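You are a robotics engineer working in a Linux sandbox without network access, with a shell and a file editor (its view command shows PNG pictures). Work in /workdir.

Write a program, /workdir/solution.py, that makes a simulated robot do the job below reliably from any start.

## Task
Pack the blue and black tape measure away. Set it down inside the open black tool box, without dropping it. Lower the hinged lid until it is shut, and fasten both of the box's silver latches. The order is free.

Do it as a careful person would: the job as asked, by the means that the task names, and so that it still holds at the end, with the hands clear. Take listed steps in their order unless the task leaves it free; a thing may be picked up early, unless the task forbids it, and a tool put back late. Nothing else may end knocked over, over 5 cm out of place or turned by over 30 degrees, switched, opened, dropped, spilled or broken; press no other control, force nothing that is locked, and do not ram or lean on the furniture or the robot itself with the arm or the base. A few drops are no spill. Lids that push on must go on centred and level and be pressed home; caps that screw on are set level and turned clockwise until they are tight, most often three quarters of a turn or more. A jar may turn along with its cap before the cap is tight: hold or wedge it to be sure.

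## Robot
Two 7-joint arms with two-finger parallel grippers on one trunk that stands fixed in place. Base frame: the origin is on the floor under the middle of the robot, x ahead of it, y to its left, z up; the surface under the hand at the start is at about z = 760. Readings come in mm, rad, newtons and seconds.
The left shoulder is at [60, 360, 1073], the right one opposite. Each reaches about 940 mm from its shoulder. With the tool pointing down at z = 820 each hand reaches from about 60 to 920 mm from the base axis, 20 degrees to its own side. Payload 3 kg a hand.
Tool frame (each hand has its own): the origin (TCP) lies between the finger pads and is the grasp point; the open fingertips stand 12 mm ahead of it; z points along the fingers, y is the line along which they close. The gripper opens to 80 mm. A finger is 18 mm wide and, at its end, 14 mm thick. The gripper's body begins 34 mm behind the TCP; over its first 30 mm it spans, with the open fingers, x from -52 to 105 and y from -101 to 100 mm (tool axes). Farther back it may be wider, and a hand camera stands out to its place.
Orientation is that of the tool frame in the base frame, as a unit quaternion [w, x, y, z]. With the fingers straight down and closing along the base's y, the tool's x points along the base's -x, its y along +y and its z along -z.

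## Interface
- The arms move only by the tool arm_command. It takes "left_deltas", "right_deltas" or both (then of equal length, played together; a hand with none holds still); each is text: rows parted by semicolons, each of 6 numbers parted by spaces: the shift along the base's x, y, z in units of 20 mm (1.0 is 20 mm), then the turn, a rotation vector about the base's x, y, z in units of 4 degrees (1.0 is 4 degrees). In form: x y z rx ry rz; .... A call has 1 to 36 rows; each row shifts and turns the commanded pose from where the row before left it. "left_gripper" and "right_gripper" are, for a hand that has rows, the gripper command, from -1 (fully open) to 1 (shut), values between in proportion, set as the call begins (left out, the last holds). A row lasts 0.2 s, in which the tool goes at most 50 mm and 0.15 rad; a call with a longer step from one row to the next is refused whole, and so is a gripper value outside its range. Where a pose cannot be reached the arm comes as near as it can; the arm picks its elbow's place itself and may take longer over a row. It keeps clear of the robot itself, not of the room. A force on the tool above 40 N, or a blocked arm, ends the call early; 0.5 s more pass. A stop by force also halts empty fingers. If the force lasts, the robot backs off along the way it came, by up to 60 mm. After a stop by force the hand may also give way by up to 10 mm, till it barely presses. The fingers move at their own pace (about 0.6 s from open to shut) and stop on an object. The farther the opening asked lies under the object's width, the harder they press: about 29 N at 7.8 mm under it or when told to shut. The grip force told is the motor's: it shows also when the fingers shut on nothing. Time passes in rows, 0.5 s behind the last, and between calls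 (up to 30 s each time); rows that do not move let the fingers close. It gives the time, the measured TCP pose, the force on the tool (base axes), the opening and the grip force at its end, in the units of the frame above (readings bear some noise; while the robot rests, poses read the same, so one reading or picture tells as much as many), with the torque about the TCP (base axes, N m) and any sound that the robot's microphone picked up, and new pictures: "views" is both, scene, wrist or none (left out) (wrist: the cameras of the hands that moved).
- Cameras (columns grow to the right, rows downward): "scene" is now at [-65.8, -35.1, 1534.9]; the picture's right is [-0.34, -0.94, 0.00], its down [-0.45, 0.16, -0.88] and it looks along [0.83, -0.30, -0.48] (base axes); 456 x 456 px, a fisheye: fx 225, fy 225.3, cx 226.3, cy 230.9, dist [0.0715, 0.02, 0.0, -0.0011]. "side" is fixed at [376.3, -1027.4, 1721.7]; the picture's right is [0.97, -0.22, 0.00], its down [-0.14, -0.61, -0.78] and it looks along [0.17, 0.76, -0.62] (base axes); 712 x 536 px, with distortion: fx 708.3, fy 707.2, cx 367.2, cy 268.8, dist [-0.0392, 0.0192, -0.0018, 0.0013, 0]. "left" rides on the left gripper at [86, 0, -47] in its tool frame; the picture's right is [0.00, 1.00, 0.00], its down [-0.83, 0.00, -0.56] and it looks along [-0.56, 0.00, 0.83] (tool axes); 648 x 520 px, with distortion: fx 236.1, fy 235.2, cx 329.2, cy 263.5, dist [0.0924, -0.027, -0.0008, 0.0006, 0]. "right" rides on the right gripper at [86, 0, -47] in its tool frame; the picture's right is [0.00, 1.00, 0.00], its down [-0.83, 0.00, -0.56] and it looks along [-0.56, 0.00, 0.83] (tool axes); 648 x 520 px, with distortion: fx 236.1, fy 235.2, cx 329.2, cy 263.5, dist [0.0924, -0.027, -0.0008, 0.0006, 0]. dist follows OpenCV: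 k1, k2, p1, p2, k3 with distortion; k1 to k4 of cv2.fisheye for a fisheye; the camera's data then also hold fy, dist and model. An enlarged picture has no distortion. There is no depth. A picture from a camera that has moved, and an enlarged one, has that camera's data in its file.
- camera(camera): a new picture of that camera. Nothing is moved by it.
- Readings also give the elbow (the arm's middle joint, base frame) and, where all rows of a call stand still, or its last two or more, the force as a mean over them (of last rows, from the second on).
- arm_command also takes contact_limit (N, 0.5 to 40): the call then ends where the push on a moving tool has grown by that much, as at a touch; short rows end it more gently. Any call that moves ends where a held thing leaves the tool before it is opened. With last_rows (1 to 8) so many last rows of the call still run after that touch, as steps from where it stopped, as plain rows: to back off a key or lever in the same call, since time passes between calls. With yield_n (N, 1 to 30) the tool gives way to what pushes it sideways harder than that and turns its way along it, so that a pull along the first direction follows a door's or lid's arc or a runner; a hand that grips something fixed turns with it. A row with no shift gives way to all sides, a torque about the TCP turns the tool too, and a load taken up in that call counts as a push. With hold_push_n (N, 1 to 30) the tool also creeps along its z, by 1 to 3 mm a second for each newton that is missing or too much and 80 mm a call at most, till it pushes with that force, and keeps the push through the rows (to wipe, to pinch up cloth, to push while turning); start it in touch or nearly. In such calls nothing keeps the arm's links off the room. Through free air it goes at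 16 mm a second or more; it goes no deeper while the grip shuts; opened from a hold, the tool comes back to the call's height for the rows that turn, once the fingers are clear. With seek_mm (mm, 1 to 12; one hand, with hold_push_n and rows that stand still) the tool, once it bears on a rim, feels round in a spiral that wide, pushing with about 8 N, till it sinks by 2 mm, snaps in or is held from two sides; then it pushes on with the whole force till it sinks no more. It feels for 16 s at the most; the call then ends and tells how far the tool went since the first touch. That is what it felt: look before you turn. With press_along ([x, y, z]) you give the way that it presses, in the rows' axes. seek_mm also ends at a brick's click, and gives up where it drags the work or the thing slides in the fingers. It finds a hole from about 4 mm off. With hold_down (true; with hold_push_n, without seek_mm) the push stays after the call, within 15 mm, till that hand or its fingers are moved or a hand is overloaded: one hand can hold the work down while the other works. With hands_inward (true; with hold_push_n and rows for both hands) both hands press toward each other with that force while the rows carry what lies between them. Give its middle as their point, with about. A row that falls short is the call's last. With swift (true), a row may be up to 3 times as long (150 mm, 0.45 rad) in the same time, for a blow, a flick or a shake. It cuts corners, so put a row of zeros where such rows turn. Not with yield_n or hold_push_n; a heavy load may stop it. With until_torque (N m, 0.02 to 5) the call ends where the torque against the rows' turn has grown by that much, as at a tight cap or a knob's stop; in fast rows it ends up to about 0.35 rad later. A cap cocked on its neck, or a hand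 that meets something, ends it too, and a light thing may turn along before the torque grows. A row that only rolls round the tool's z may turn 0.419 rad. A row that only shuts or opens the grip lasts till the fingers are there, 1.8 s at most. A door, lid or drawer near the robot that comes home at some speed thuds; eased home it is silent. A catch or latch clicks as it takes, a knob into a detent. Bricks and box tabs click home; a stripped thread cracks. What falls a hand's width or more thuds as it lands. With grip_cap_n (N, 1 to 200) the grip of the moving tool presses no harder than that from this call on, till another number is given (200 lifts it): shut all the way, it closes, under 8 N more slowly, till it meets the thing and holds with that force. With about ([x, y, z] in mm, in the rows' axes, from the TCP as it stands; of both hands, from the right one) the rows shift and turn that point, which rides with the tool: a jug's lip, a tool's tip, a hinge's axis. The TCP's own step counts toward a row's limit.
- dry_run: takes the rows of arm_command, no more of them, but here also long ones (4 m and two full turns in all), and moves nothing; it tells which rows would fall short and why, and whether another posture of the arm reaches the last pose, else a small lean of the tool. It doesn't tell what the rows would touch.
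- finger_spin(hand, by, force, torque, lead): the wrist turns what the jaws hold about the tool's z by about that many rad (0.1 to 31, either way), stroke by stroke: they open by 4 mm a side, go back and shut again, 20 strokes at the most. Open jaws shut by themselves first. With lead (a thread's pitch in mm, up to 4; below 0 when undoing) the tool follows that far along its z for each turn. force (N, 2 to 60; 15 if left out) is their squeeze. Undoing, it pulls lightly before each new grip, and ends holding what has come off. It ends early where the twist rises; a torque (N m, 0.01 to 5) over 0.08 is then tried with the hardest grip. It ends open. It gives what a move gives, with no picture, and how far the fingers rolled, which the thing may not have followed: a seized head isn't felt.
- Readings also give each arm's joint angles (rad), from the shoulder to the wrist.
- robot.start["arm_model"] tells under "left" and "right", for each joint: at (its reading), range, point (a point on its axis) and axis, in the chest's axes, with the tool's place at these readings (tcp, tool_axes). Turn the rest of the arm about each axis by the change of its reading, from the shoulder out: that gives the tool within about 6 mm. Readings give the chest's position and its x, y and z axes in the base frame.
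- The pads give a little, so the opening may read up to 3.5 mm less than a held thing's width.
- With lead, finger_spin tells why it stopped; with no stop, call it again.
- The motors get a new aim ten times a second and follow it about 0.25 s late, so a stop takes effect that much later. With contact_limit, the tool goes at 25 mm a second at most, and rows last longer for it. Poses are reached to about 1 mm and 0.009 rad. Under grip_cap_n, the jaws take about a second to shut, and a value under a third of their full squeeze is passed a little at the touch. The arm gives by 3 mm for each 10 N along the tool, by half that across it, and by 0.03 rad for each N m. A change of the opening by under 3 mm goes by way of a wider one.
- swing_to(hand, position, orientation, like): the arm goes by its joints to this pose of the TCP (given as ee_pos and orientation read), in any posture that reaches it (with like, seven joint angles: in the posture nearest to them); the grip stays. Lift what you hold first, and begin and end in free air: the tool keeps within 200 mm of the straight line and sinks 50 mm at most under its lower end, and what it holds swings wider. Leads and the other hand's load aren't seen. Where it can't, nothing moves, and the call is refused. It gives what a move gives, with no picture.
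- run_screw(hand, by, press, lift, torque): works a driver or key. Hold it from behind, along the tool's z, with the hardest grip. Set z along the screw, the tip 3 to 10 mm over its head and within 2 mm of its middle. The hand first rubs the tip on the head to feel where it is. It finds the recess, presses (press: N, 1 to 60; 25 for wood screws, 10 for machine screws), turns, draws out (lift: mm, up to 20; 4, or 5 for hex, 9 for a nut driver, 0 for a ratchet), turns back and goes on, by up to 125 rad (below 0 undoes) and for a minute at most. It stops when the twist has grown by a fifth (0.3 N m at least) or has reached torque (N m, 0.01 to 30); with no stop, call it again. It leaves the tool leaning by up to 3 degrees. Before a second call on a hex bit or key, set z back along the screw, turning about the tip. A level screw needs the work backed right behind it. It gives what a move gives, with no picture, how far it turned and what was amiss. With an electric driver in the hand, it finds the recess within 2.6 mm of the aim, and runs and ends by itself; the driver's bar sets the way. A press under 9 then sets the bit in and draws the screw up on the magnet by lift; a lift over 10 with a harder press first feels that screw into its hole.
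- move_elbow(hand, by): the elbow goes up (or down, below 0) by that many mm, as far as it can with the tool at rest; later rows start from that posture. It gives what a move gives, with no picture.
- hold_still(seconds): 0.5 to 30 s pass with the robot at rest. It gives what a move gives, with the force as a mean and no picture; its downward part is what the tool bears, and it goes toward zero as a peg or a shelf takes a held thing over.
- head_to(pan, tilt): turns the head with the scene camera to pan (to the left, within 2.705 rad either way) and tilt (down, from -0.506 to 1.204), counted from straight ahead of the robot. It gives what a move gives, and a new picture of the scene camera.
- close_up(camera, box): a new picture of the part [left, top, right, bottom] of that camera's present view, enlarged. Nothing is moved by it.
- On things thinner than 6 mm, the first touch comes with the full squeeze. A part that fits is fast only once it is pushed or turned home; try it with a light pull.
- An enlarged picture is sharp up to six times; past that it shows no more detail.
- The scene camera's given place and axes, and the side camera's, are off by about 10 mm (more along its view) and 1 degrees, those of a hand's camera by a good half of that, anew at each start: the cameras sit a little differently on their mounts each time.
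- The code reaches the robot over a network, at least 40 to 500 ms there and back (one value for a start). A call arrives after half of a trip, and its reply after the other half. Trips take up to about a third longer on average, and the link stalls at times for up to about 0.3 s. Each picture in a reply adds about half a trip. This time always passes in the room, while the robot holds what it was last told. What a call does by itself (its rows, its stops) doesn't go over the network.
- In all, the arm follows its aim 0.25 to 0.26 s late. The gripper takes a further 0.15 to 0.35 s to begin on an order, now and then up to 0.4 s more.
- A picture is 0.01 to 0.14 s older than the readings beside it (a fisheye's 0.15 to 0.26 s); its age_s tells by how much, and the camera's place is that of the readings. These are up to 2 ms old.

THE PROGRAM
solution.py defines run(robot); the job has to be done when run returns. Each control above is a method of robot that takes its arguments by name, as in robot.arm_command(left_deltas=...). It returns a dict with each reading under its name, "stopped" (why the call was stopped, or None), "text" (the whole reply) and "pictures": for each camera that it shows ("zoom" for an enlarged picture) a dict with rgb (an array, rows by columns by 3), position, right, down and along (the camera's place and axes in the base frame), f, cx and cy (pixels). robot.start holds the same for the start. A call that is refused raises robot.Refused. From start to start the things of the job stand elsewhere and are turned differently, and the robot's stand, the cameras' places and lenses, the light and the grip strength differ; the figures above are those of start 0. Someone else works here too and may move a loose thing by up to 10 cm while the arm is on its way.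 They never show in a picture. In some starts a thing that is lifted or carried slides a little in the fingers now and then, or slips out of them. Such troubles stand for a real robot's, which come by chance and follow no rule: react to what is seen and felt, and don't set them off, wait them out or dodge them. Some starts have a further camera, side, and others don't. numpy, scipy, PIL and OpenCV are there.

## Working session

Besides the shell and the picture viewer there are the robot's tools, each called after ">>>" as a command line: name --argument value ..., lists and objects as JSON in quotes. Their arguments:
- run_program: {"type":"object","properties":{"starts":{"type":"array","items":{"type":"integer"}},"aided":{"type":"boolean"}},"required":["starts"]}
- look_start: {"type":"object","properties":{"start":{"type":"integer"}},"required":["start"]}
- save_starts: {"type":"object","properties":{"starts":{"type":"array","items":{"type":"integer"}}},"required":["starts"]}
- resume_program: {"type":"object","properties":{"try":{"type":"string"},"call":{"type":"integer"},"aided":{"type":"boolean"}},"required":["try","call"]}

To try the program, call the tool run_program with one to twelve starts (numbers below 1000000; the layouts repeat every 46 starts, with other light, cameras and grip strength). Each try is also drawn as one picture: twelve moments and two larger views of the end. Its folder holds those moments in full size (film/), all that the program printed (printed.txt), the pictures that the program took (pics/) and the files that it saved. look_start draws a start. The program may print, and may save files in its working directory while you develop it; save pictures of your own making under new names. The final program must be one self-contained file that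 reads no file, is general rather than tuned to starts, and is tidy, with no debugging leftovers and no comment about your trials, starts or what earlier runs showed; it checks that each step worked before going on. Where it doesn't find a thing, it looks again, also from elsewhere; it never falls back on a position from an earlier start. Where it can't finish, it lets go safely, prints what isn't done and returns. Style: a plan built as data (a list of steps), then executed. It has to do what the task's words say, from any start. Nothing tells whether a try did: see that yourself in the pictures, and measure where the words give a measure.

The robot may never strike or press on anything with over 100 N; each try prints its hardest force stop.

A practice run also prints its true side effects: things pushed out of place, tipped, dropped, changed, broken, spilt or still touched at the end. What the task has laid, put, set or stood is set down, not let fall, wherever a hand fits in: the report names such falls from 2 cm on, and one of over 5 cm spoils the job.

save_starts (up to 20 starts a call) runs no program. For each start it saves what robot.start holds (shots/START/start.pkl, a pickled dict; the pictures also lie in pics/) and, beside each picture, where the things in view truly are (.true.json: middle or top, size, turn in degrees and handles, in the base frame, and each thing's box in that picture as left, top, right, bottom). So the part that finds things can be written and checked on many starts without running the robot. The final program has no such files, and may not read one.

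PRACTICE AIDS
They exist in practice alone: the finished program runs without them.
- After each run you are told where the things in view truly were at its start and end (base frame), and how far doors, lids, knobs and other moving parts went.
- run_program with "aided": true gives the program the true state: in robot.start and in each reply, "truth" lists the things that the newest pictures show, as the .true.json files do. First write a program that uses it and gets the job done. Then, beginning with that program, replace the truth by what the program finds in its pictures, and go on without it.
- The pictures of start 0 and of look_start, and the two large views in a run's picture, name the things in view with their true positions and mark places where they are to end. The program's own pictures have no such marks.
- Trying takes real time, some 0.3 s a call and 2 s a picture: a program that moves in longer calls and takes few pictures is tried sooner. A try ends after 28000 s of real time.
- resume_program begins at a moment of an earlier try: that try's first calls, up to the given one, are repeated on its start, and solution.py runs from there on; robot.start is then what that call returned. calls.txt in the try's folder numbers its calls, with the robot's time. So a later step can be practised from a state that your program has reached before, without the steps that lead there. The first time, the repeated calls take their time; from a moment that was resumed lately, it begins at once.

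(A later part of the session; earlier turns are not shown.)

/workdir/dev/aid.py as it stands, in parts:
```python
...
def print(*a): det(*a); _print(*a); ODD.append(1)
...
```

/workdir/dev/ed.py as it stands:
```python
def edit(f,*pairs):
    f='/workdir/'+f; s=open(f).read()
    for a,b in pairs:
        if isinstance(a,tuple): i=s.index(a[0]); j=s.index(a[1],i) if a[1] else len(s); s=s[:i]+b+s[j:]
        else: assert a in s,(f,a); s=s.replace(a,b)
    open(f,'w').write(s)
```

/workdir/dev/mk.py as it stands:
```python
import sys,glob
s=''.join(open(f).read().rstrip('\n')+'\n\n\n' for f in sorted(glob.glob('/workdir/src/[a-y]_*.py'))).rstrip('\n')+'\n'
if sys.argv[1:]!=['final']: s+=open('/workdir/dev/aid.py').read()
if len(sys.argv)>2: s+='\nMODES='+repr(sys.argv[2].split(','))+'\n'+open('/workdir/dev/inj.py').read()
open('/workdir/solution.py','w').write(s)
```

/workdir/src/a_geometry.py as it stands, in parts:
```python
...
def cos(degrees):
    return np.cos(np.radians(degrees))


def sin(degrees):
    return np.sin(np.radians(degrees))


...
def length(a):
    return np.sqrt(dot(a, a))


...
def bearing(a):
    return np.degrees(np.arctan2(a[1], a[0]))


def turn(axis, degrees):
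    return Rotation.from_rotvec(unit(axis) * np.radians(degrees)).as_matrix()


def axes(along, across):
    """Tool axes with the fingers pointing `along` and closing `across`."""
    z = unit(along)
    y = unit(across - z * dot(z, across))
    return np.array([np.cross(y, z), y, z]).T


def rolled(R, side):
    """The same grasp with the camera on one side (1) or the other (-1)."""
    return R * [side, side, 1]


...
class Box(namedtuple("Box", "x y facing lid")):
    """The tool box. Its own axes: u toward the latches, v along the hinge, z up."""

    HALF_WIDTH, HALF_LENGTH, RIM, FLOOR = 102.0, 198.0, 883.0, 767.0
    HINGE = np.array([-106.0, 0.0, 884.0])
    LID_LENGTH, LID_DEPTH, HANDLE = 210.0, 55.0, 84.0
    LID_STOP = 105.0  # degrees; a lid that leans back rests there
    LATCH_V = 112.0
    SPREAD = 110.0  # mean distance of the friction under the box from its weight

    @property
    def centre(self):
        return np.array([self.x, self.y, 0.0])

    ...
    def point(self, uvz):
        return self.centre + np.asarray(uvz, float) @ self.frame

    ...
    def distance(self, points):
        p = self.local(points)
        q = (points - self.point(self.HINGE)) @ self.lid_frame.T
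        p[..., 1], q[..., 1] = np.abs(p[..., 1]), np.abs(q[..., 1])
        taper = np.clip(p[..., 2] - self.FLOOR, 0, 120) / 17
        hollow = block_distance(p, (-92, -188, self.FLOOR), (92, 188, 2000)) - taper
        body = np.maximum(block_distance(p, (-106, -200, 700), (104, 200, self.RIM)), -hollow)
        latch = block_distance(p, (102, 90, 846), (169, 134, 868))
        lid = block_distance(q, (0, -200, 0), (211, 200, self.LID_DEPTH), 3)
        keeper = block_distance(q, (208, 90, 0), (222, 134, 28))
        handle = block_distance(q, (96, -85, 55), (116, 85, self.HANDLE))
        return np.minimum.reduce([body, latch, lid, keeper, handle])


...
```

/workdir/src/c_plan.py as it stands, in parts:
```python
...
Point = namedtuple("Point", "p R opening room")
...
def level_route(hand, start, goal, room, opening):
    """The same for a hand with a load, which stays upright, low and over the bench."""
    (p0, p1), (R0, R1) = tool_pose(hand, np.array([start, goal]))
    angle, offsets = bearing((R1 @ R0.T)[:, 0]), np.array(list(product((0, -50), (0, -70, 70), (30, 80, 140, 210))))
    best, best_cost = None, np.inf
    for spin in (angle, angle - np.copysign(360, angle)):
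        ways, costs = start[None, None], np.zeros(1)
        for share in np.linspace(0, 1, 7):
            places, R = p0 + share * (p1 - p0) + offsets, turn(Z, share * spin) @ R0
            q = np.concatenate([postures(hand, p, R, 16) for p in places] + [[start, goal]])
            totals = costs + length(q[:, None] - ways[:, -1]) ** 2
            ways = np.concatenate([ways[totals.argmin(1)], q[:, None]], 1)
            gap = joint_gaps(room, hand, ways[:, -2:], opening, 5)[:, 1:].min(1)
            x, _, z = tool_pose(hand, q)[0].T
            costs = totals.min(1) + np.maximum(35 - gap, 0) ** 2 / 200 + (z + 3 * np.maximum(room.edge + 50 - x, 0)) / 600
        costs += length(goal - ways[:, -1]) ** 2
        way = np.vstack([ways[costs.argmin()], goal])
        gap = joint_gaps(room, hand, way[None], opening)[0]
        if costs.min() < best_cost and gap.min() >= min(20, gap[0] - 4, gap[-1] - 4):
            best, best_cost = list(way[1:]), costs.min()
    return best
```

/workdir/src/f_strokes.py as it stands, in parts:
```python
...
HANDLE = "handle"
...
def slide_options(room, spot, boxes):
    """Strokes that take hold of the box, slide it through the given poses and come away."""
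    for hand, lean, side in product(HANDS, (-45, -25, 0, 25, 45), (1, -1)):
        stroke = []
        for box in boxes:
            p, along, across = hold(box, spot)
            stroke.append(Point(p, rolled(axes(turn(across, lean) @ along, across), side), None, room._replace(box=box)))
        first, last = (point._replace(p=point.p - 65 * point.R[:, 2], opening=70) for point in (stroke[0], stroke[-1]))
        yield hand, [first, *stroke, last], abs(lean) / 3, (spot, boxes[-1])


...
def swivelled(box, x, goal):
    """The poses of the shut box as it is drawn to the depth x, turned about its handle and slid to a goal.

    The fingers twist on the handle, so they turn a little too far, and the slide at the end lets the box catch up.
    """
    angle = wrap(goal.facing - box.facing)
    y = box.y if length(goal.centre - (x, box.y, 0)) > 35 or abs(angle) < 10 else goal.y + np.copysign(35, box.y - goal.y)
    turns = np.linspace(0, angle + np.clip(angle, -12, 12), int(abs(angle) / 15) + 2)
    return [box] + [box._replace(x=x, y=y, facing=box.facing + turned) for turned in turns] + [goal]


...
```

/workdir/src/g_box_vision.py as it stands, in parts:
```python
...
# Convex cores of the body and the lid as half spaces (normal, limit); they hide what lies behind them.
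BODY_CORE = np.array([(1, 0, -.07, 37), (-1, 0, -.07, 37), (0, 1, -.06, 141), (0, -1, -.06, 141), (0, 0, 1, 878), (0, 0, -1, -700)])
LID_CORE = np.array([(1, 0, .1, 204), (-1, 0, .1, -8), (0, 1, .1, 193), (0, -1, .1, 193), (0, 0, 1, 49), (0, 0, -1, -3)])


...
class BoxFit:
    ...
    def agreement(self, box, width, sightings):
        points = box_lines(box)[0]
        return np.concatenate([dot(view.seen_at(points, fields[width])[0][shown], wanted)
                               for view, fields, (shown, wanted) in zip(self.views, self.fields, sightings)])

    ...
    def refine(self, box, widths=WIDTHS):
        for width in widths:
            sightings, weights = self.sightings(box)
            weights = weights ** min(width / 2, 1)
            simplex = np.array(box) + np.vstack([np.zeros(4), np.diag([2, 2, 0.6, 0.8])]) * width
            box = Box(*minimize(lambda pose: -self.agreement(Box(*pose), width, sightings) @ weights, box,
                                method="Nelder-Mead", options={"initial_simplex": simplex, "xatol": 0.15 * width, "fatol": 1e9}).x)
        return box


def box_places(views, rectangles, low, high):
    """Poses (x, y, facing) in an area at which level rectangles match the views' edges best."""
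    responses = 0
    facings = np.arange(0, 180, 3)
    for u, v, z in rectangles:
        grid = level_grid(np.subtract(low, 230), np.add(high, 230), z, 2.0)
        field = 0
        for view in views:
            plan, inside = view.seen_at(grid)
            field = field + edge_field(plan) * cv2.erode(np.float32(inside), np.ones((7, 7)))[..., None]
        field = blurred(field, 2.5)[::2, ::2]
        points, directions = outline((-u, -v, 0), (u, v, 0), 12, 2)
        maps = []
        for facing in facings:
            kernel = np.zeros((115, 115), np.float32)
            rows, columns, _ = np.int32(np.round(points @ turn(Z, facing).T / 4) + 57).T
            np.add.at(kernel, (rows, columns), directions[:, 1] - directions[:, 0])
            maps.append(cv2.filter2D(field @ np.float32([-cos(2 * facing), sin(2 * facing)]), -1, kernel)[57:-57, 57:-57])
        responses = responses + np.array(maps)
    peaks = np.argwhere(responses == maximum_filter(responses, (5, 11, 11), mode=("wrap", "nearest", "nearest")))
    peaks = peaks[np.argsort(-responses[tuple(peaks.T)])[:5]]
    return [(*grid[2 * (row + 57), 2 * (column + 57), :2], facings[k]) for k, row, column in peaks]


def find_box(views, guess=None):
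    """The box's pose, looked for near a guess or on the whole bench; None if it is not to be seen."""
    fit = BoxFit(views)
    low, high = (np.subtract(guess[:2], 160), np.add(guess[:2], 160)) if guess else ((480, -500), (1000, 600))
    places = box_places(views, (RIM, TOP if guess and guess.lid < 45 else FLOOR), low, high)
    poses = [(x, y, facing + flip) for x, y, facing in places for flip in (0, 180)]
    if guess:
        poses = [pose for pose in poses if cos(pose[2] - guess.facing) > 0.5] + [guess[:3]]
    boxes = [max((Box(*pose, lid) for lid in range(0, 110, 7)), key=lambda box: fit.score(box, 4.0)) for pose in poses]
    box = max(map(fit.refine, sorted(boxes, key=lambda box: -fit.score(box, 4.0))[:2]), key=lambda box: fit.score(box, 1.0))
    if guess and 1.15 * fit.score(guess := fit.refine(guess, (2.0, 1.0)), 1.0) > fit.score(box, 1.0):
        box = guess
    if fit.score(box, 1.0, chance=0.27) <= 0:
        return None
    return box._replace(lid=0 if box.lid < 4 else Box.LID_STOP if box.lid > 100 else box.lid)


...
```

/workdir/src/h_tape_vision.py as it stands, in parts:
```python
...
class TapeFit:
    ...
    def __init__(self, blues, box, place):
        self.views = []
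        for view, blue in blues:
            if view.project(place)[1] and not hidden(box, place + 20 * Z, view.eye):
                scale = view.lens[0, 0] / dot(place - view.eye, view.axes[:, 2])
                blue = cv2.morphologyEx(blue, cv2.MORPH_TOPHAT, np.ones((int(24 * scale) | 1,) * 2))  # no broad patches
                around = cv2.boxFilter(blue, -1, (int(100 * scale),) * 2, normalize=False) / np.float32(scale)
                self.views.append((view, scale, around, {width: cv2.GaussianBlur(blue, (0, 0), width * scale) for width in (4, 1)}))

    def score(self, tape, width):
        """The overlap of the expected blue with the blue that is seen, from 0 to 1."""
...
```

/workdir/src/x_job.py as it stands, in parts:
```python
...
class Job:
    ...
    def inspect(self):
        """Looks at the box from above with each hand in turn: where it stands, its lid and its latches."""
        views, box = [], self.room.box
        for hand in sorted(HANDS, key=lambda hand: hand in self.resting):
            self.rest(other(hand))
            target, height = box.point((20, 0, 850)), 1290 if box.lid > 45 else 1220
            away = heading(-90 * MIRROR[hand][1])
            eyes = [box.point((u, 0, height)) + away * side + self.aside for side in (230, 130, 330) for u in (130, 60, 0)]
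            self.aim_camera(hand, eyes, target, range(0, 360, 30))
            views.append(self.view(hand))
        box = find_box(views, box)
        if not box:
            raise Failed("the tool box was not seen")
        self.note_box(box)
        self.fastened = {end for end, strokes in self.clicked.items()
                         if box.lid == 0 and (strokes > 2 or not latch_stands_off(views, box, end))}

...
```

```bash
cd /workdir && cat > /tmp/e1.py <<'EOF'
exec(open('/workdir/dev/ed.py').read())
edit('src/a_geometry.py',('LID_LENGTH, LID_DEPTH, HANDLE = 210.0, 55.0, 84.0','LID_LENGTH, LID_DEPTH, HANDLE = 211.0, 55.0, 84.0'),('(211, 200, self.LID_DEPTH)','(self.LID_LENGTH, 200, self.LID_DEPTH)'))
edit('src/c_plan.py',('''            costs = totals.min(1) + np.maximum(35 - gap, 0) ** 2 / 200 + (z + 3 * np.maximum(room.edge + 50 - x, 0)) / 600
''','''            overhang = np.maximum(room.edge + 50 - x, 0)
            costs = totals.min(1) + np.maximum(35 - gap, 0) ** 2 / 200 + z / 600 + overhang / 200
'''),('''    angle, offsets = bearing((R1 @ R0.T)[:, 0]), np.array(list(product((0, -50), (0, -70, 70), (30, 80, 140, 210))))
''','''    angle = bearing((R1 @ R0.T)[:, 0])
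    offsets = np.array(list(product((0, -50), (0, -70, 70), (30, 80, 140, 210))))
'''))
edit('src/f_strokes.py',('''            stroke.append(Point(p, rolled(axes(turn(across, lean) @ along, across), side), None, room._replace(box=box)))
''','''            R = rolled(axes(turn(across, lean) @ along, across), side)
            stroke.append(Point(p, R, None, room._replace(box=box)))
'''),('''    y = box.y if length(goal.centre - (x, box.y, 0)) > 35 or abs(angle) < 10 else goal.y + np.copysign(35, box.y - goal.y)
''','''    in_place = length(goal.centre - (x, box.y, 0)) > 35 or abs(angle) < 10
    y = box.y if in_place else goal.y + np.copysign(35, box.y - goal.y)
'''))
edit('src/g_box_vision.py',('(0, -1, -.06, 141), (0, 0, 1, 878)','(0, -1, -.06, 141),\n                      (0, 0, 1, 878)'),
('(0, -1, .1, 193), (0, 0, 1, 49)','(0, -1, .1, 193),\n                     (0, 0, 1, 49)'),
('''            box = Box(*minimize(lambda pose: -self.agreement(Box(*pose), width, sightings) @ weights, box,
                                method="Nelder-Mead", options={"initial_simplex": simplex, "xatol": 0.15 * width, "fatol": 1e9}).x)
''','''            options = {"initial_simplex": simplex, "xatol": 0.15 * width, "fatol": np.inf}
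            box = Box(*minimize(lambda pose: -self.agreement(Box(*pose), width, sightings) @ weights, box,
                                method="Nelder-Mead", options=options).x)
'''),
('''            maps.append(cv2.filter2D(field @ np.float32([-cos(2 * facing), sin(2 * facing)]), -1, kernel)[57:-57, 57:-57])
''','''            aligned = field @ np.float32([-cos(2 * facing), sin(2 * facing)])
            maps.append(cv2.filter2D(aligned, -1, kernel)[57:-57, 57:-57])
'''),
('''    box = max(map(fit.refine, sorted(boxes, key=lambda box: -fit.score(box, 4.0))[:2]), key=lambda box: fit.score(box, 1.0))
''','''    boxes.sort(key=lambda box: -fit.score(box, 4.0))
    box = max(map(fit.refine, boxes[:2]), key=lambda box: fit.score(box, 1.0))
'''))
edit('src/h_tape_vision.py',('''                self.views.append((view, scale, around, {width: cv2.GaussianBlur(blue, (0, 0), width * scale) for width in (4, 1)}))
''','''                smooth = {width: cv2.GaussianBlur(blue, (0, 0), width * scale) for width in (4, 1)}
                self.views.append((view, scale, around, smooth))
'''))
edit('src/x_job.py',('''            eyes = [box.point((u, 0, height)) + away * side + self.aside for side in (230, 130, 330) for u in (130, 60, 0)]
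''','''            eyes = [box.point((u, 0, height)) + away * side + self.aside
                    for side, u in product((230, 130, 330), (130, 60, 0))]
'''))
EOF
python3 /tmp/e1.py; awk 'length>120{print FILENAME":"FNR}' src/*.py; python3 dev/mk.py dev && python3 -c "import solution" && python3 -c "
import random; random.seed(5); print([46*random.randrange(200,21000)+l for l in (16,1,7,11,20,21,22,25,26,29,31,35)])"
```

```text
[948122, 394221, 549615, 808139, 52920, 711043, 384582, 87379, 245620, 179843, 569603, 716255]
```

```bash
cd /workdir && python3 dev/mk.py final && python3 -c "import solution" && rm -rf __pycache__ && cp solution.py dev/out/final_2.py && md5sum solution.py && tail -16 solution.py
```

```text
00f46b297aa89ac79ab7741c77ecbac2  solution.py


def run(robot):
    job = Job(robot)
    misses = Counter()
    while steps := [step for step in PLAN if misses[step] < step.tries and step.ready(job) and not step.done(job)]:
        step = steps[0]
        try:
            step.act(job)
        except Failed as failure:
            print(f"Could not {step.name}: {failure}.")
            job.take_stock()
        misses[step] += not step.done(job)
    for step in PLAN:
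        if not step.done(job):
            print(f"Not done: {step.name}.")
```

>>> run_program --starts '[948122,394221,549615,808139,52920,711043,384582,87379,245620,179843,569603,716255]'

```text
start 948122: the program ran to its end; ended at 350 s after 155 calls; force stops 0; side effects: none; picture: runs/038_start948122/film.png
truly, at the start (base frame, mm): tape measure middle [605.0, -148.0, 793.0], turned -159.0 degrees; tool box middle [690.0, 114.0, 821.0], turned -100.0 degrees; tool box lid middle [862.0, 85.0, 978.0], turned to 105.0 degrees (shut 0.0, open 105.0); left tool box latch middle [575.0, 247.0, 855.0], turned to 90.0 degrees (shut 0.0, open 90.0); right tool box latch middle [538.0, 26.0, 855.0], turned to 90.0 degrees (shut 0.0, open 90.0)
truly, at the end (base frame, mm): tape measure middle [653.0, 54.0, 797.0], turned -130.0 degrees; tool box middle [694.0, 113.0, 821.0], turned -99.0 degrees; tool box lid middle [692.0, 113.0, 926.0], turned to -0.0 degrees (shut 0.0, open 105.0); left tool box latch middle [596.0, 242.0, 884.0], turned to 0.0 degrees (shut 0.0, open 90.0); right tool box latch middle [559.0, 21.0, 884.0], turned to 0.0 degrees (shut 0.0, open 90.0)
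truly, parts that move: tool box lid turns from 0 (shut) to 105 (open) degrees: 105 at the start, -0 to 105 on the way, -0 at the end; left tool box latch turns from 0 (shut) to 90 (open) degrees: 90 at the start, 0 to 90 on the way, 0 at the end; right tool box latch turns from 0 (shut) to 90 (open) degrees: 90 at the start, 0 to 90 on the way, 0 at the end; degreaser bottle trigger turns from 0 (shut) to 20 (open) degrees: -0 at the start, -0 to -0 on the way, -0 at the end; gauge slider slides from 0 (shut) to 98 (open) mm: 0 at the start, 0 to 0 on the way, 0 at the end

start 394221: the program ran to its end; ended at 471 s after 216 calls; force stops 0; side effects: none; picture: runs/038_start394221/film.png
truly, at the start (base frame, mm): tape measure middle [719.0, -470.0, 793.0], turned 123.0 degrees; tool box middle [677.0, 40.0, 821.0], turned 81.0 degrees; tool box lid middle [505.0, 67.0, 978.0], turned to 105.0 degrees (shut 0.0, open 105.0); left tool box latch middle [793.0, -92.0, 855.0], turned to 90.0 degrees (shut 0.0, open 90.0); right tool box latch middle [828.0, 130.0, 855.0], turned to 90.0 degrees (shut 0.0, open 90.0)
truly, at the end (base frame, mm): tape measure middle [628.0, 16.0, 797.0], turned -40.0 degrees; tool box middle [676.0, 38.0, 821.0], turned 80.0 degrees; tool box lid middle [678.0, 37.0, 926.0], turned to -0.0 degrees (shut 0.0, open 105.0); left tool box latch middle [773.0, -92.0, 884.0], turned to 0.0 degrees (shut 0.0, open 90.0); right tool box latch middle [811.0, 129.0, 884.0], turned to 0.0 degrees (shut 0.0, open 90.0)
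truly, parts that move: tool box lid turns from 0 (shut) to 105 (open) degrees: 105 at the start, -0 to 105 on the way, -0 at the end; left tool box latch turns from 0 (shut) to 90 (open) degrees: 90 at the start, 0 to 90 on the way, 0 at the end; right tool box latch turns from 0 (shut) to 90 (open) degrees: 90 at the start, 0 to 90 on the way, 0 at the end; gauge slider slides from 0 (shut) to 98 (open) mm: 0 at the start, 0 to 0 on the way, 0 at the end; degreaser bottle trigger turns from 0 (shut) to 20 (open) degrees: -0 at the start, -0 to -0 on the way, -0 at the end; bend key slides from 0 (shut) to 5 (open) mm: -0 at the start, -0 to -0 on the way, -0 at the end; belt run key slides from 0 (shut) to 5 (open) mm: -0 at the start, -0 to -0 on the way, -0 at the end; belt stop key slides from 0 (shut) to 5 (open) mm: -0 at the start, -0 to -0 on the way, -0 at the end

start 549615: the program ran to its end; ended at 522 s after 217 calls; force stops 0; side effects: none; picture: runs/038_start549615/film.png
truly, at the start (base frame, mm): tape measure middle [570.0, -366.0, 793.0], turned -71.0 degrees; tool box middle [604.0, 0.0, 821.0], turned 92.0 degrees; tool box lid middle [430.0, -7.0, 978.0], turned to 105.0 degrees (shut 0.0, open 105.0); left tool box latch middle [743.0, -107.0, 855.0], turned to 90.0 degrees (shut 0.0, open 90.0); right tool box latch middle [735.0, 117.0, 855.0], turned to 90.0 degrees (shut 0.0, open 90.0)
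truly, at the end (base frame, mm): tape measure middle [564.0, -29.0, 797.0], turned -29.0 degrees; tool box middle [604.0, 3.0, 821.0], turned 91.0 degrees; tool box lid middle [606.0, 3.0, 926.0], turned to -0.0 degrees (shut 0.0, open 105.0); left tool box latch middle [724.0, -107.0, 884.0], turned to 0.0 degrees (shut 0.0, open 90.0); right tool box latch middle [720.0, 117.0, 884.0], turned to 0.0 degrees (shut 0.0, open 90.0)
truly, parts that move: tool box lid turns from 0 (shut) to 105 (open) degrees: 105 at the start, -0 to 105 on the way, -0 at the end; left tool box latch turns from 0 (shut) to 90 (open) degrees: 90 at the start, -0 to 90 on the way, 0 at the end; right tool box latch turns from 0 (shut) to 90 (open) degrees: 90 at the start, 0 to 90 on the way, 0 at the end; gauge slider slides from 0 (shut) to 98 (open) mm: 0 at the start, 0 to 0 on the way, 0 at the end; degreaser bottle trigger turns from 0 (shut) to 20 (open) degrees: -0 at the start, -0 to -0 on the way, -0 at the end; parts scale tare button slides from 0 (shut) to 2 (open) mm: -0 at the start, -0 to -0 on the way, -0 at the end; bend key slides from 0 (shut) to 5 (open) mm: -0 at the start, -0 to -0 on the way, -0 at the end; belt run key slides from 0 (shut) to 5 (open) mm: -0 at the start, -0 to -0 on the way, -0 at the end

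start 808139: the program ran to its end; ended at 512 s after 252 calls; force stops 0; side effects: none; picture: runs/038_start808139/film.png
truly, at the start (base frame, mm): tape measure middle [733.0, -367.0, 793.0], turned 144.0 degrees; tool box middle [700.0, 0.0, 821.0], turned -90.0 degrees; tool box lid middle [875.0, 0.0, 978.0], turned to 105.0 degrees (shut 0.0, open 105.0); left tool box latch middle [565.0, 112.0, 855.0], turned to 90.0 degrees (shut 0.0, open 90.0); right tool box latch middle [565.0, -112.0, 855.0], turned to 90.0 degrees (shut 0.0, open 90.0)
truly, at the end (base frame, mm): tape measure middle [702.0, -89.0, 797.0], turned 135.0 degrees; tool box middle [701.0, -2.0, 821.0], turned -90.0 degrees; tool box lid middle [698.0, -2.0, 926.0], turned to -0.0 degrees (shut 0.0, open 105.0); left tool box latch middle [582.0, 109.0, 884.0], turned to 0.0 degrees (shut 0.0, open 90.0); right tool box latch middle [583.0, -115.0, 884.0], turned to 0.0 degrees (shut 0.0, open 90.0)
truly, parts that move: tool box lid turns from 0 (shut) to 105 (open) degrees: 105 at the start, -0 to 105 on the way, -0 at the end; left tool box latch turns from 0 (shut) to 90 (open) degrees: 90 at the start, 0 to 90 on the way, 0 at the end; right tool box latch turns from 0 (shut) to 90 (open) degrees: 90 at the start, 0 to 90 on the way, 0 at the end; degreaser bottle trigger turns from 0 (shut) to 20 (open) degrees: -0 at the start, -0 to -0 on the way, -0 at the end; parts scale tare button slides from 0 (shut) to 2 (open) mm: -0 at the start, -0 to -0 on the way, -0 at the end; bend key slides from 0 (shut) to 5 (open) mm: -0 at the start, -0 to -0 on the way, -0 at the end; belt run key slides from 0 (shut) to 5 (open) mm: -0 at the start, -0 to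 -0 on the way, -0 at the end; control switch turns from -45 (shut) to 45 (open) degrees: 45 at the start, 45 to 45 on the way, 45 at the end

start 52920: the program ran to its end; ended at 504 s after 227 calls; force stops 0; side effects: none; picture: runs/038_start52920/film.png
truly, at the start (base frame, mm): tape measure middle [753.0, -268.0, 793.0], turned 59.0 degrees; tool box middle [614.0, 155.0, 821.0], turned -82.0 degrees; tool box lid middle [787.0, 178.0, 978.0], turned to 105.0 degrees (shut 0.0, open 105.0); left tool box latch middle [466.0, 248.0, 855.0], turned to 90.0 degrees (shut 0.0, open 90.0); right tool box latch middle [495.0, 26.0, 855.0], turned to 90.0 degrees (shut 0.0, open 90.0)
truly, at the end (base frame, mm): tape measure middle [623.0, 91.0, 797.0], turned 141.0 degrees; tool box middle [615.0, 156.0, 821.0], turned -84.0 degrees; tool box lid middle [613.0, 156.0, 926.0], turned to -0.0 degrees (shut 0.0, open 105.0); left tool box latch middle [485.0, 254.0, 884.0], turned to 0.0 degrees (shut 0.0, open 90.0); right tool box latch middle [510.0, 31.0, 884.0], turned to 0.0 degrees (shut 0.0, open 90.0)
truly, parts that move: tool box lid turns from 0 (shut) to 105 (open) degrees: 105 at the start, -0 to 105 on the way, -0 at the end; left tool box latch turns from 0 (shut) to 90 (open) degrees: 90 at the start, 0 to 90 on the way, 0 at the end; right tool box latch turns from 0 (shut) to 90 (open) degrees: 90 at the start, 0 to 90 on the way, 0 at the end; gauge slider slides from 0 (shut) to 98 (open) mm: 0 at the start, 0 to 0 on the way, 0 at the end; degreaser bottle trigger turns from 0 (shut) to 20 (open) degrees: -0 at the start, -0 to -0 on the way, -0 at the end; bend key slides from 0 (shut) to 5 (open) mm: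 -0 at the start, -0 to -0 on the way, -0 at the end; belt run key slides from 0 (shut) to 5 (open) mm: -0 at the start, -0 to -0 on the way, -0 at the end; parts scale tare button slides from 0 (shut) to 2 (open) mm: -0 at the start, -0 to -0 on the way, -0 at the end

start 711043: the program ran to its end; ended at 509 s after 235 calls; force stops 0; side effects: none; picture: runs/038_start711043/film.png
truly, at the start (base frame, mm): tape measure middle [745.0, -411.0, 793.0], turned 77.0 degrees; tool box middle [753.0, 239.0, 821.0], turned 91.0 degrees; tool box lid middle [578.0, 236.0, 978.0], turned to 105.0 degrees (shut 0.0, open 105.0); left tool box latch middle [890.0, 129.0, 855.0], turned to 90.0 degrees (shut 0.0, open 90.0); right tool box latch middle [886.0, 353.0, 855.0], turned to 90.0 degrees (shut 0.0, open 90.0)
truly, at the end (base frame, mm): tape measure middle [726.0, 167.0, 797.0], turned -44.0 degrees; tool box middle [753.0, 234.0, 821.0], turned 91.0 degrees; tool box lid middle [756.0, 234.0, 926.0], turned to -0.0 degrees (shut 0.0, open 105.0); left tool box latch middle [873.0, 124.0, 884.0], turned to 0.0 degrees (shut 0.0, open 90.0); right tool box latch middle [869.0, 348.0, 884.0], turned to 0.0 degrees (shut 0.0, open 90.0)
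truly, parts that move: tool box lid turns from 0 (shut) to 105 (open) degrees: 105 at the start, -0 to 105 on the way, -0 at the end; left tool box latch turns from 0 (shut) to 90 (open) degrees: 90 at the start, 0 to 90 on the way, 0 at the end; right tool box latch turns from 0 (shut) to 90 (open) degrees: 90 at the start, 0 to 90 on the way, 0 at the end; degreaser bottle trigger turns from 0 (shut) to 20 (open) degrees: -0 at the start, -0 to -0 on the way, -0 at the end; bend key slides from 0 (shut) to 5 (open) mm: -0 at the start, -0 to -0 on the way, -0 at the end; belt run key slides from 0 (shut) to 5 (open) mm: -0 at the start, -0 to -0 on the way, -0 at the end; parts scale tare button slides from 0 (shut) to 2 (open) mm: -0 at the start, -0 to -0 on the way, -0 at the end; control switch turns from -45 (shut) to 45 (open) degrees: 45 at the start, 45 to 45 on the way, 45 at the end

start 384582: the program ran to its end; ended at 509 s after 220 calls; force stops 0; side effects: none; picture: runs/038_start384582/film.png
truly, at the start (base frame, mm): tape measure middle [716.0, -293.0, 793.0], turned 123.0 degrees; tool box middle [781.0, 43.0, 821.0], turned -93.0 degrees; tool box lid middle [955.0, 34.0, 978.0], turned to 105.0 degrees (shut 0.0, open 105.0); left tool box latch middle [652.0, 162.0, 855.0], turned to 90.0 degrees (shut 0.0, open 90.0); right tool box latch middle [640.0, -62.0, 855.0], turned to 90.0 degrees (shut 0.0, open 90.0)
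truly, at the end (base frame, mm): tape measure middle [799.0, -24.0, 797.0], turned 23.0 degrees; tool box middle [778.0, 46.0, 821.0], turned -97.0 degrees; tool box lid middle [776.0, 46.0, 926.0], turned to -0.0 degrees (shut 0.0, open 105.0); left tool box latch middle [674.0, 171.0, 884.0], turned to 0.0 degrees (shut 0.0, open 90.0); right tool box latch middle [648.0, -52.0, 884.0], turned to 0.0 degrees (shut 0.0, open 90.0)
truly, parts that move: tool box lid turns from 0 (shut) to 105 (open) degrees: 105 at the start, -0 to 105 on the way, -0 at the end; left tool box latch turns from 0 (shut) to 90 (open) degrees: 90 at the start, 0 to 90 on the way, 0 at the end; right tool box latch turns from 0 (shut) to 90 (open) degrees: 90 at the start, 0 to 90 on the way, 0 at the end; degreaser bottle trigger turns from 0 (shut) to 20 (open) degrees: -0 at the start, -0 to -0 on the way, -0 at the end; parts scale tare button slides from 0 (shut) to 2 (open) mm: -0 at the start, -0 to -0 on the way, -0 at the end; bend key slides from 0 (shut) to 5 (open) mm: -0 at the start, -0 to -0 on the way, -0 at the end; belt run key slides from 0 (shut) to 5 (open) mm: -0 at the start, -0 to -0 on the way, -0 at the end; control switch turns from -45 (shut) to 45 (open) degrees: 45 at the start, 45 to 45 on the way, 45 at the end

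start 87379: the program ran to its end; ended at 453 s after 225 calls; force stops 0; side effects: none; picture: runs/038_start87379/film.png
truly, at the start (base frame, mm): tape measure middle [739.0, -137.0, 793.0], turned 180.0 degrees; tool box middle [803.0, 289.0, 821.0], turned -95.0 degrees; tool box lid middle [977.0, 274.0, 978.0], turned to 105.0 degrees (shut 0.0, open 105.0); left tool box latch middle [678.0, 412.0, 855.0], turned to 90.0 degrees (shut 0.0, open 90.0); right tool box latch middle [659.0, 189.0, 855.0], turned to 90.0 degrees (shut 0.0, open 90.0)
truly, at the end (base frame, mm): tape measure middle [844.0, 311.0, 797.0], turned 145.0 degrees; tool box middle [801.0, 287.0, 821.0], turned -95.0 degrees; tool box lid middle [798.0, 288.0, 926.0], turned to -0.0 degrees (shut 0.0, open 105.0); left tool box latch middle [692.0, 409.0, 884.0], turned to 0.0 degrees (shut 0.0, open 90.0); right tool box latch middle [673.0, 186.0, 884.0], turned to 0.0 degrees (shut 0.0, open 90.0)
truly, parts that move: tool box lid turns from 0 (shut) to 105 (open) degrees: 105 at the start, -0 to 105 on the way, -0 at the end; left tool box latch turns from 0 (shut) to 90 (open) degrees: 90 at the start, 0 to 90 on the way, 0 at the end; right tool box latch turns from 0 (shut) to 90 (open) degrees: 90 at the start, 0 to 90 on the way, 0 at the end; degreaser bottle trigger turns from 0 (shut) to 20 (open) degrees: -0 at the start, -0 to -0 on the way, -0 at the end; gauge slider slides from 0 (shut) to 98 (open) mm: 0 at the start, 0 to 0 on the way, 0 at the end; parts scale tare button slides from 0 (shut) to 2 (open) mm: -0 at the start, -0 to -0 on the way, -0 at the end; bend key slides from 0 (shut) to 5 (open) mm: -0 at the start, -0 to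 -0 on the way, -0 at the end; control switch turns from -45 (shut) to 45 (open) degrees: 45 at the start, 45 to 45 on the way, 45 at the end

start 245620: the program ran to its end; ended at 488 s after 233 calls; force stops 0; side effects: none; picture: runs/038_start245620/film.png
truly, at the start (base frame, mm): tape measure middle [677.0, -560.0, 793.0], turned 175.0 degrees; tool box middle [674.0, 229.0, 821.0], turned 103.0 degrees; tool box lid middle [504.0, 190.0, 978.0], turned to 105.0 degrees (shut 0.0, open 105.0); left tool box latch middle [831.0, 150.0, 855.0], turned to 90.0 degrees (shut 0.0, open 90.0); right tool box latch middle [781.0, 368.0, 855.0], turned to 90.0 degrees (shut 0.0, open 90.0)
truly, at the end (base frame, mm): tape measure middle [636.0, 189.0, 797.0], turned -17.0 degrees; tool box middle [672.0, 227.0, 821.0], turned 103.0 degrees; tool box lid middle [675.0, 228.0, 926.0], turned to -0.0 degrees (shut 0.0, open 105.0); left tool box latch middle [813.0, 145.0, 884.0], turned to 0.0 degrees (shut 0.0, open 90.0); right tool box latch middle [762.0, 363.0, 884.0], turned to 0.0 degrees (shut 0.0, open 90.0)
truly, parts that move: tool box lid turns from 0 (shut) to 105 (open) degrees: 105 at the start, -0 to 105 on the way, -0 at the end; left tool box latch turns from 0 (shut) to 90 (open) degrees: 90 at the start, 0 to 90 on the way, 0 at the end; right tool box latch turns from 0 (shut) to 90 (open) degrees: 90 at the start, -0 to 90 on the way, 0 at the end; degreaser bottle trigger turns from 0 (shut) to 20 (open) degrees: -0 at the start, -0 to -0 on the way, -0 at the end; gauge slider slides from 0 (shut) to 98 (open) mm: 0 at the start, 0 to 0 on the way, 0 at the end; bend key slides from 0 (shut) to 5 (open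) mm: -0 at the start, -0 to -0 on the way, -0 at the end; parts scale tare button slides from 0 (shut) to 2 (open) mm: -0 at the start, -0 to -0 on the way, -0 at the end; control switch turns from -45 (shut) to 45 (open) degrees: 45 at the start, 45 to 45 on the way, 45 at the end

start 179843: the program ran to its end; ended at 469 s after 223 calls; force stops 0; side effects: none; picture: runs/038_start179843/film.png
truly, at the start (base frame, mm): tape measure middle [615.0, -447.0, 793.0], turned 87.0 degrees; tool box middle [678.0, -50.0, 821.0], turned 97.0 degrees; tool box lid middle [505.0, -71.0, 978.0], turned to 105.0 degrees (shut 0.0, open 105.0); left tool box latch middle [826.0, -145.0, 855.0], turned to 90.0 degrees (shut 0.0, open 90.0); right tool box latch middle [798.0, 77.0, 855.0], turned to 90.0 degrees (shut 0.0, open 90.0)
truly, at the end (base frame, mm): tape measure middle [649.0, -112.0, 797.0], turned 140.0 degrees; tool box middle [676.0, -48.0, 821.0], turned 96.0 degrees; tool box lid middle [679.0, -48.0, 926.0], turned to -0.0 degrees (shut 0.0, open 105.0); left tool box latch middle [806.0, -147.0, 884.0], turned to 0.0 degrees (shut 0.0, open 90.0); right tool box latch middle [782.0, 76.0, 884.0], turned to 0.0 degrees (shut 0.0, open 90.0)
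truly, parts that move: tool box lid turns from 0 (shut) to 105 (open) degrees: 105 at the start, -0 to 105 on the way, -0 at the end; left tool box latch turns from 0 (shut) to 90 (open) degrees: 90 at the start, -0 to 90 on the way, 0 at the end; right tool box latch turns from 0 (shut) to 90 (open) degrees: 90 at the start, 0 to 90 on the way, 0 at the end; degreaser bottle trigger turns from 0 (shut) to 20 (open) degrees: -0 at the start, -0 to -0 on the way, -0 at the end; bend key slides from 0 (shut) to 5 (open) mm: -0 at the start, -0 to -0 on the way, -0 at the end; parts scale tare button slides from 0 (shut) to 2 (open) mm: -0 at the start, -0 to -0 on the way, -0 at the end; belt run key slides from 0 (shut) to 5 (open) mm: -0 at the start, -0 to -0 on the way, -0 at the end; control switch turns from -45 (shut) to 45 (open) degrees: 45 at the start, 45 to 45 on the way, 45 at the end

start 569603: the program ran to its end; ended at 529 s after 254 calls; force stops 0; side effects: none; picture: runs/038_start569603/film.png
truly, at the start (base frame, mm): tape measure middle [807.0, -422.0, 793.0], turned -74.0 degrees; tool box middle [661.0, 52.0, 821.0], turned 97.0 degrees; tool box lid middle [488.0, 31.0, 978.0], turned to 105.0 degrees (shut 0.0, open 105.0); left tool box latch middle [808.0, -43.0, 855.0], turned to 90.0 degrees (shut 0.0, open 90.0); right tool box latch middle [782.0, 179.0, 855.0], turned to 90.0 degrees (shut 0.0, open 90.0)
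truly, at the end (base frame, mm): tape measure middle [637.0, -21.0, 797.0], turned 145.0 degrees; tool box middle [660.0, 47.0, 821.0], turned 100.0 degrees; tool box lid middle [662.0, 47.0, 926.0], turned to -0.0 degrees (shut 0.0, open 105.0); left tool box latch middle [795.0, -44.0, 884.0], turned to 0.0 degrees (shut 0.0, open 90.0); right tool box latch middle [757.0, 177.0, 884.0], turned to 0.0 degrees (shut 0.0, open 90.0)
truly, parts that move: tool box lid turns from 0 (shut) to 105 (open) degrees: 105 at the start, -0 to 105 on the way, -0 at the end; left tool box latch turns from 0 (shut) to 90 (open) degrees: 90 at the start, 0 to 90 on the way, 0 at the end; right tool box latch turns from 0 (shut) to 90 (open) degrees: 90 at the start, 0 to 90 on the way, 0 at the end; degreaser bottle trigger turns from 0 (shut) to 20 (open) degrees: -0 at the start, -0 to -0 on the way, -0 at the end; gauge slider slides from 0 (shut) to 98 (open) mm: 0 at the start, 0 to 0 on the way, 0 at the end; parts scale tare button slides from 0 (shut) to 2 (open) mm: -0 at the start, -0 to -0 on the way, -0 at the end; bend key slides from 0 (shut) to 5 (open) mm: -0 at the start, -0 to -0 on the way, -0 at the end; control switch turns from -45 (shut) to 45 (open) degrees: 45 at the start, 45 to 45 on the way, 45 at the end

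start 716255: the program ran to its end; ended at 547 s after 210 calls; force stops 0; side effects: none; picture: runs/038_start716255/film.png
truly, at the start (base frame, mm): tape measure middle [741.0, -254.0, 793.0], turned -15.0 degrees; tool box middle [650.0, -3.0, 821.0], turned -89.0 degrees; tool box lid middle [825.0, 0.0, 978.0], turned to 105.0 degrees (shut 0.0, open 105.0); left tool box latch middle [513.0, 106.0, 855.0], turned to 90.0 degrees (shut 0.0, open 90.0); right tool box latch middle [517.0, -118.0, 855.0], turned to 90.0 degrees (shut 0.0, open 90.0)
truly, at the end (base frame, mm): tape measure middle [621.0, -36.0, 797.0], turned 63.0 degrees; tool box middle [649.0, -4.0, 821.0], turned -89.0 degrees; tool box lid middle [646.0, -4.0, 926.0], turned to -0.0 degrees (shut 0.0, open 105.0); left tool box latch middle [528.0, 106.0, 884.0], turned to 0.0 degrees (shut 0.0, open 90.0); right tool box latch middle [533.0, -118.0, 884.0], turned to 0.0 degrees (shut 0.0, open 90.0)
truly, parts that move: tool box lid turns from 0 (shut) to 105 (open) degrees: 105 at the start, -0 to 105 on the way, -0 at the end; left tool box latch turns from 0 (shut) to 90 (open) degrees: 90 at the start, -0 to 90 on the way, 0 at the end; right tool box latch turns from 0 (shut) to 90 (open) degrees: 90 at the start, 0 to 90 on the way, 0 at the end; degreaser bottle trigger turns from 0 (shut) to 20 (open) degrees: -0 at the start, -0 to -0 on the way, -0 at the end; bend key slides from 0 (shut) to 5 (open) mm: -0 at the start, -0 to -0 on the way, -0 at the end; parts scale tare button slides from 0 (shut) to 2 (open) mm: -0 at the start, -0 to -0 on the way, -0 at the end; belt run key slides from 0 (shut) to 5 (open) mm: -0 at the start, -0 to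 -0 on the way, -0 at the end; control switch turns from -45 (shut) to 45 (open) degrees: 45 at the start, 45 to 45 on the way, 45 at the end
```

View /workdir/runs/038_start716255/film.png

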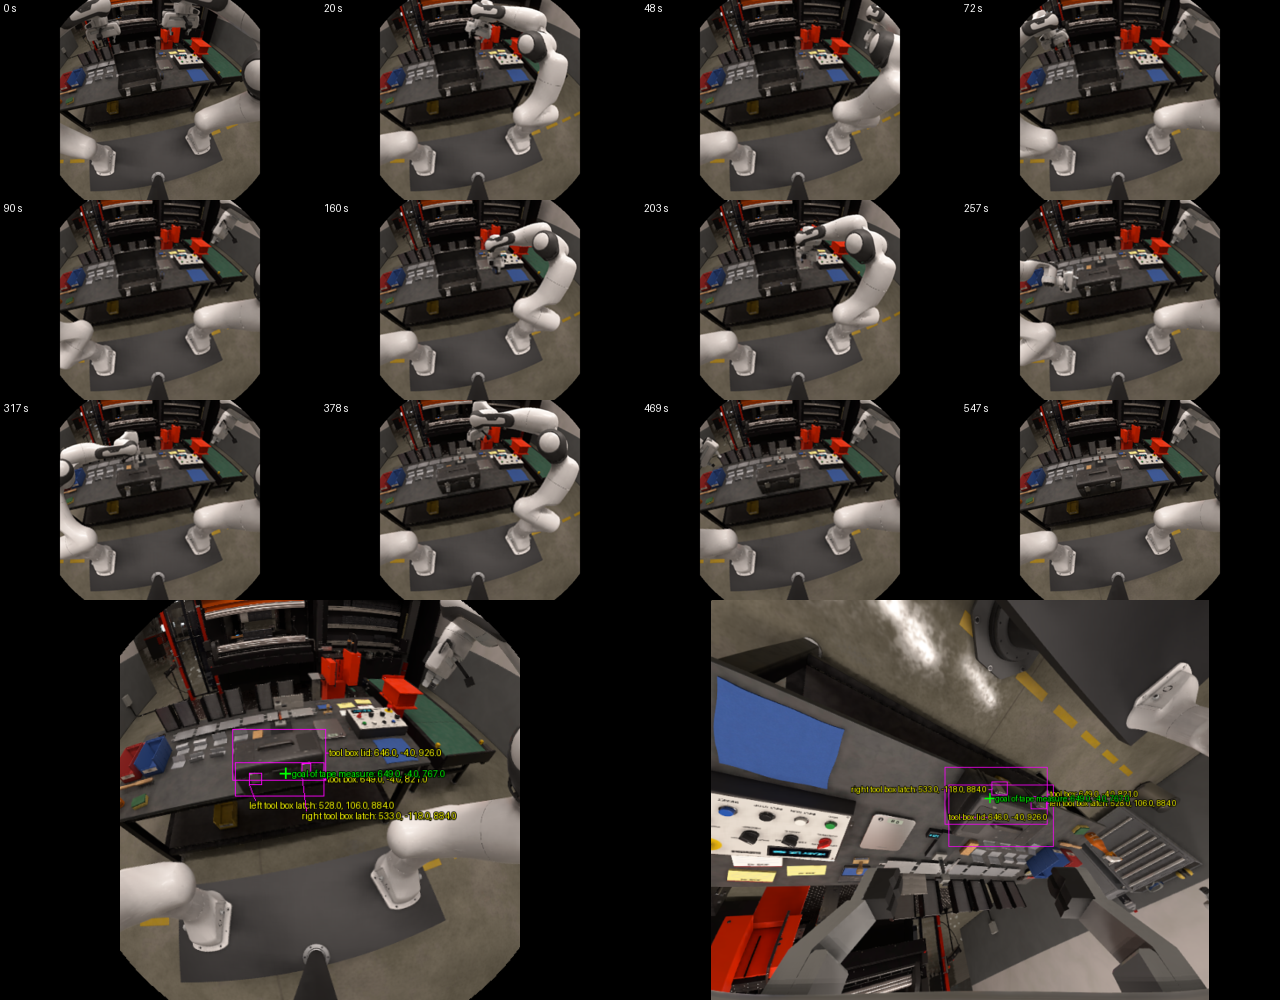

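```bash
cd /workdir && cat runs/038*/printed.txt | head; python3 -c "
import random; random.seed(8); print([46*random.randrange(200,21000)+l for l in (0,4,8,14,27,28,30,32,33,36,40,42)])"
```

```text
[350888, 567506, 575008, 199608, 300315, 75192, 137616, 215496, 382201, 772468, 324846, 613222]
```

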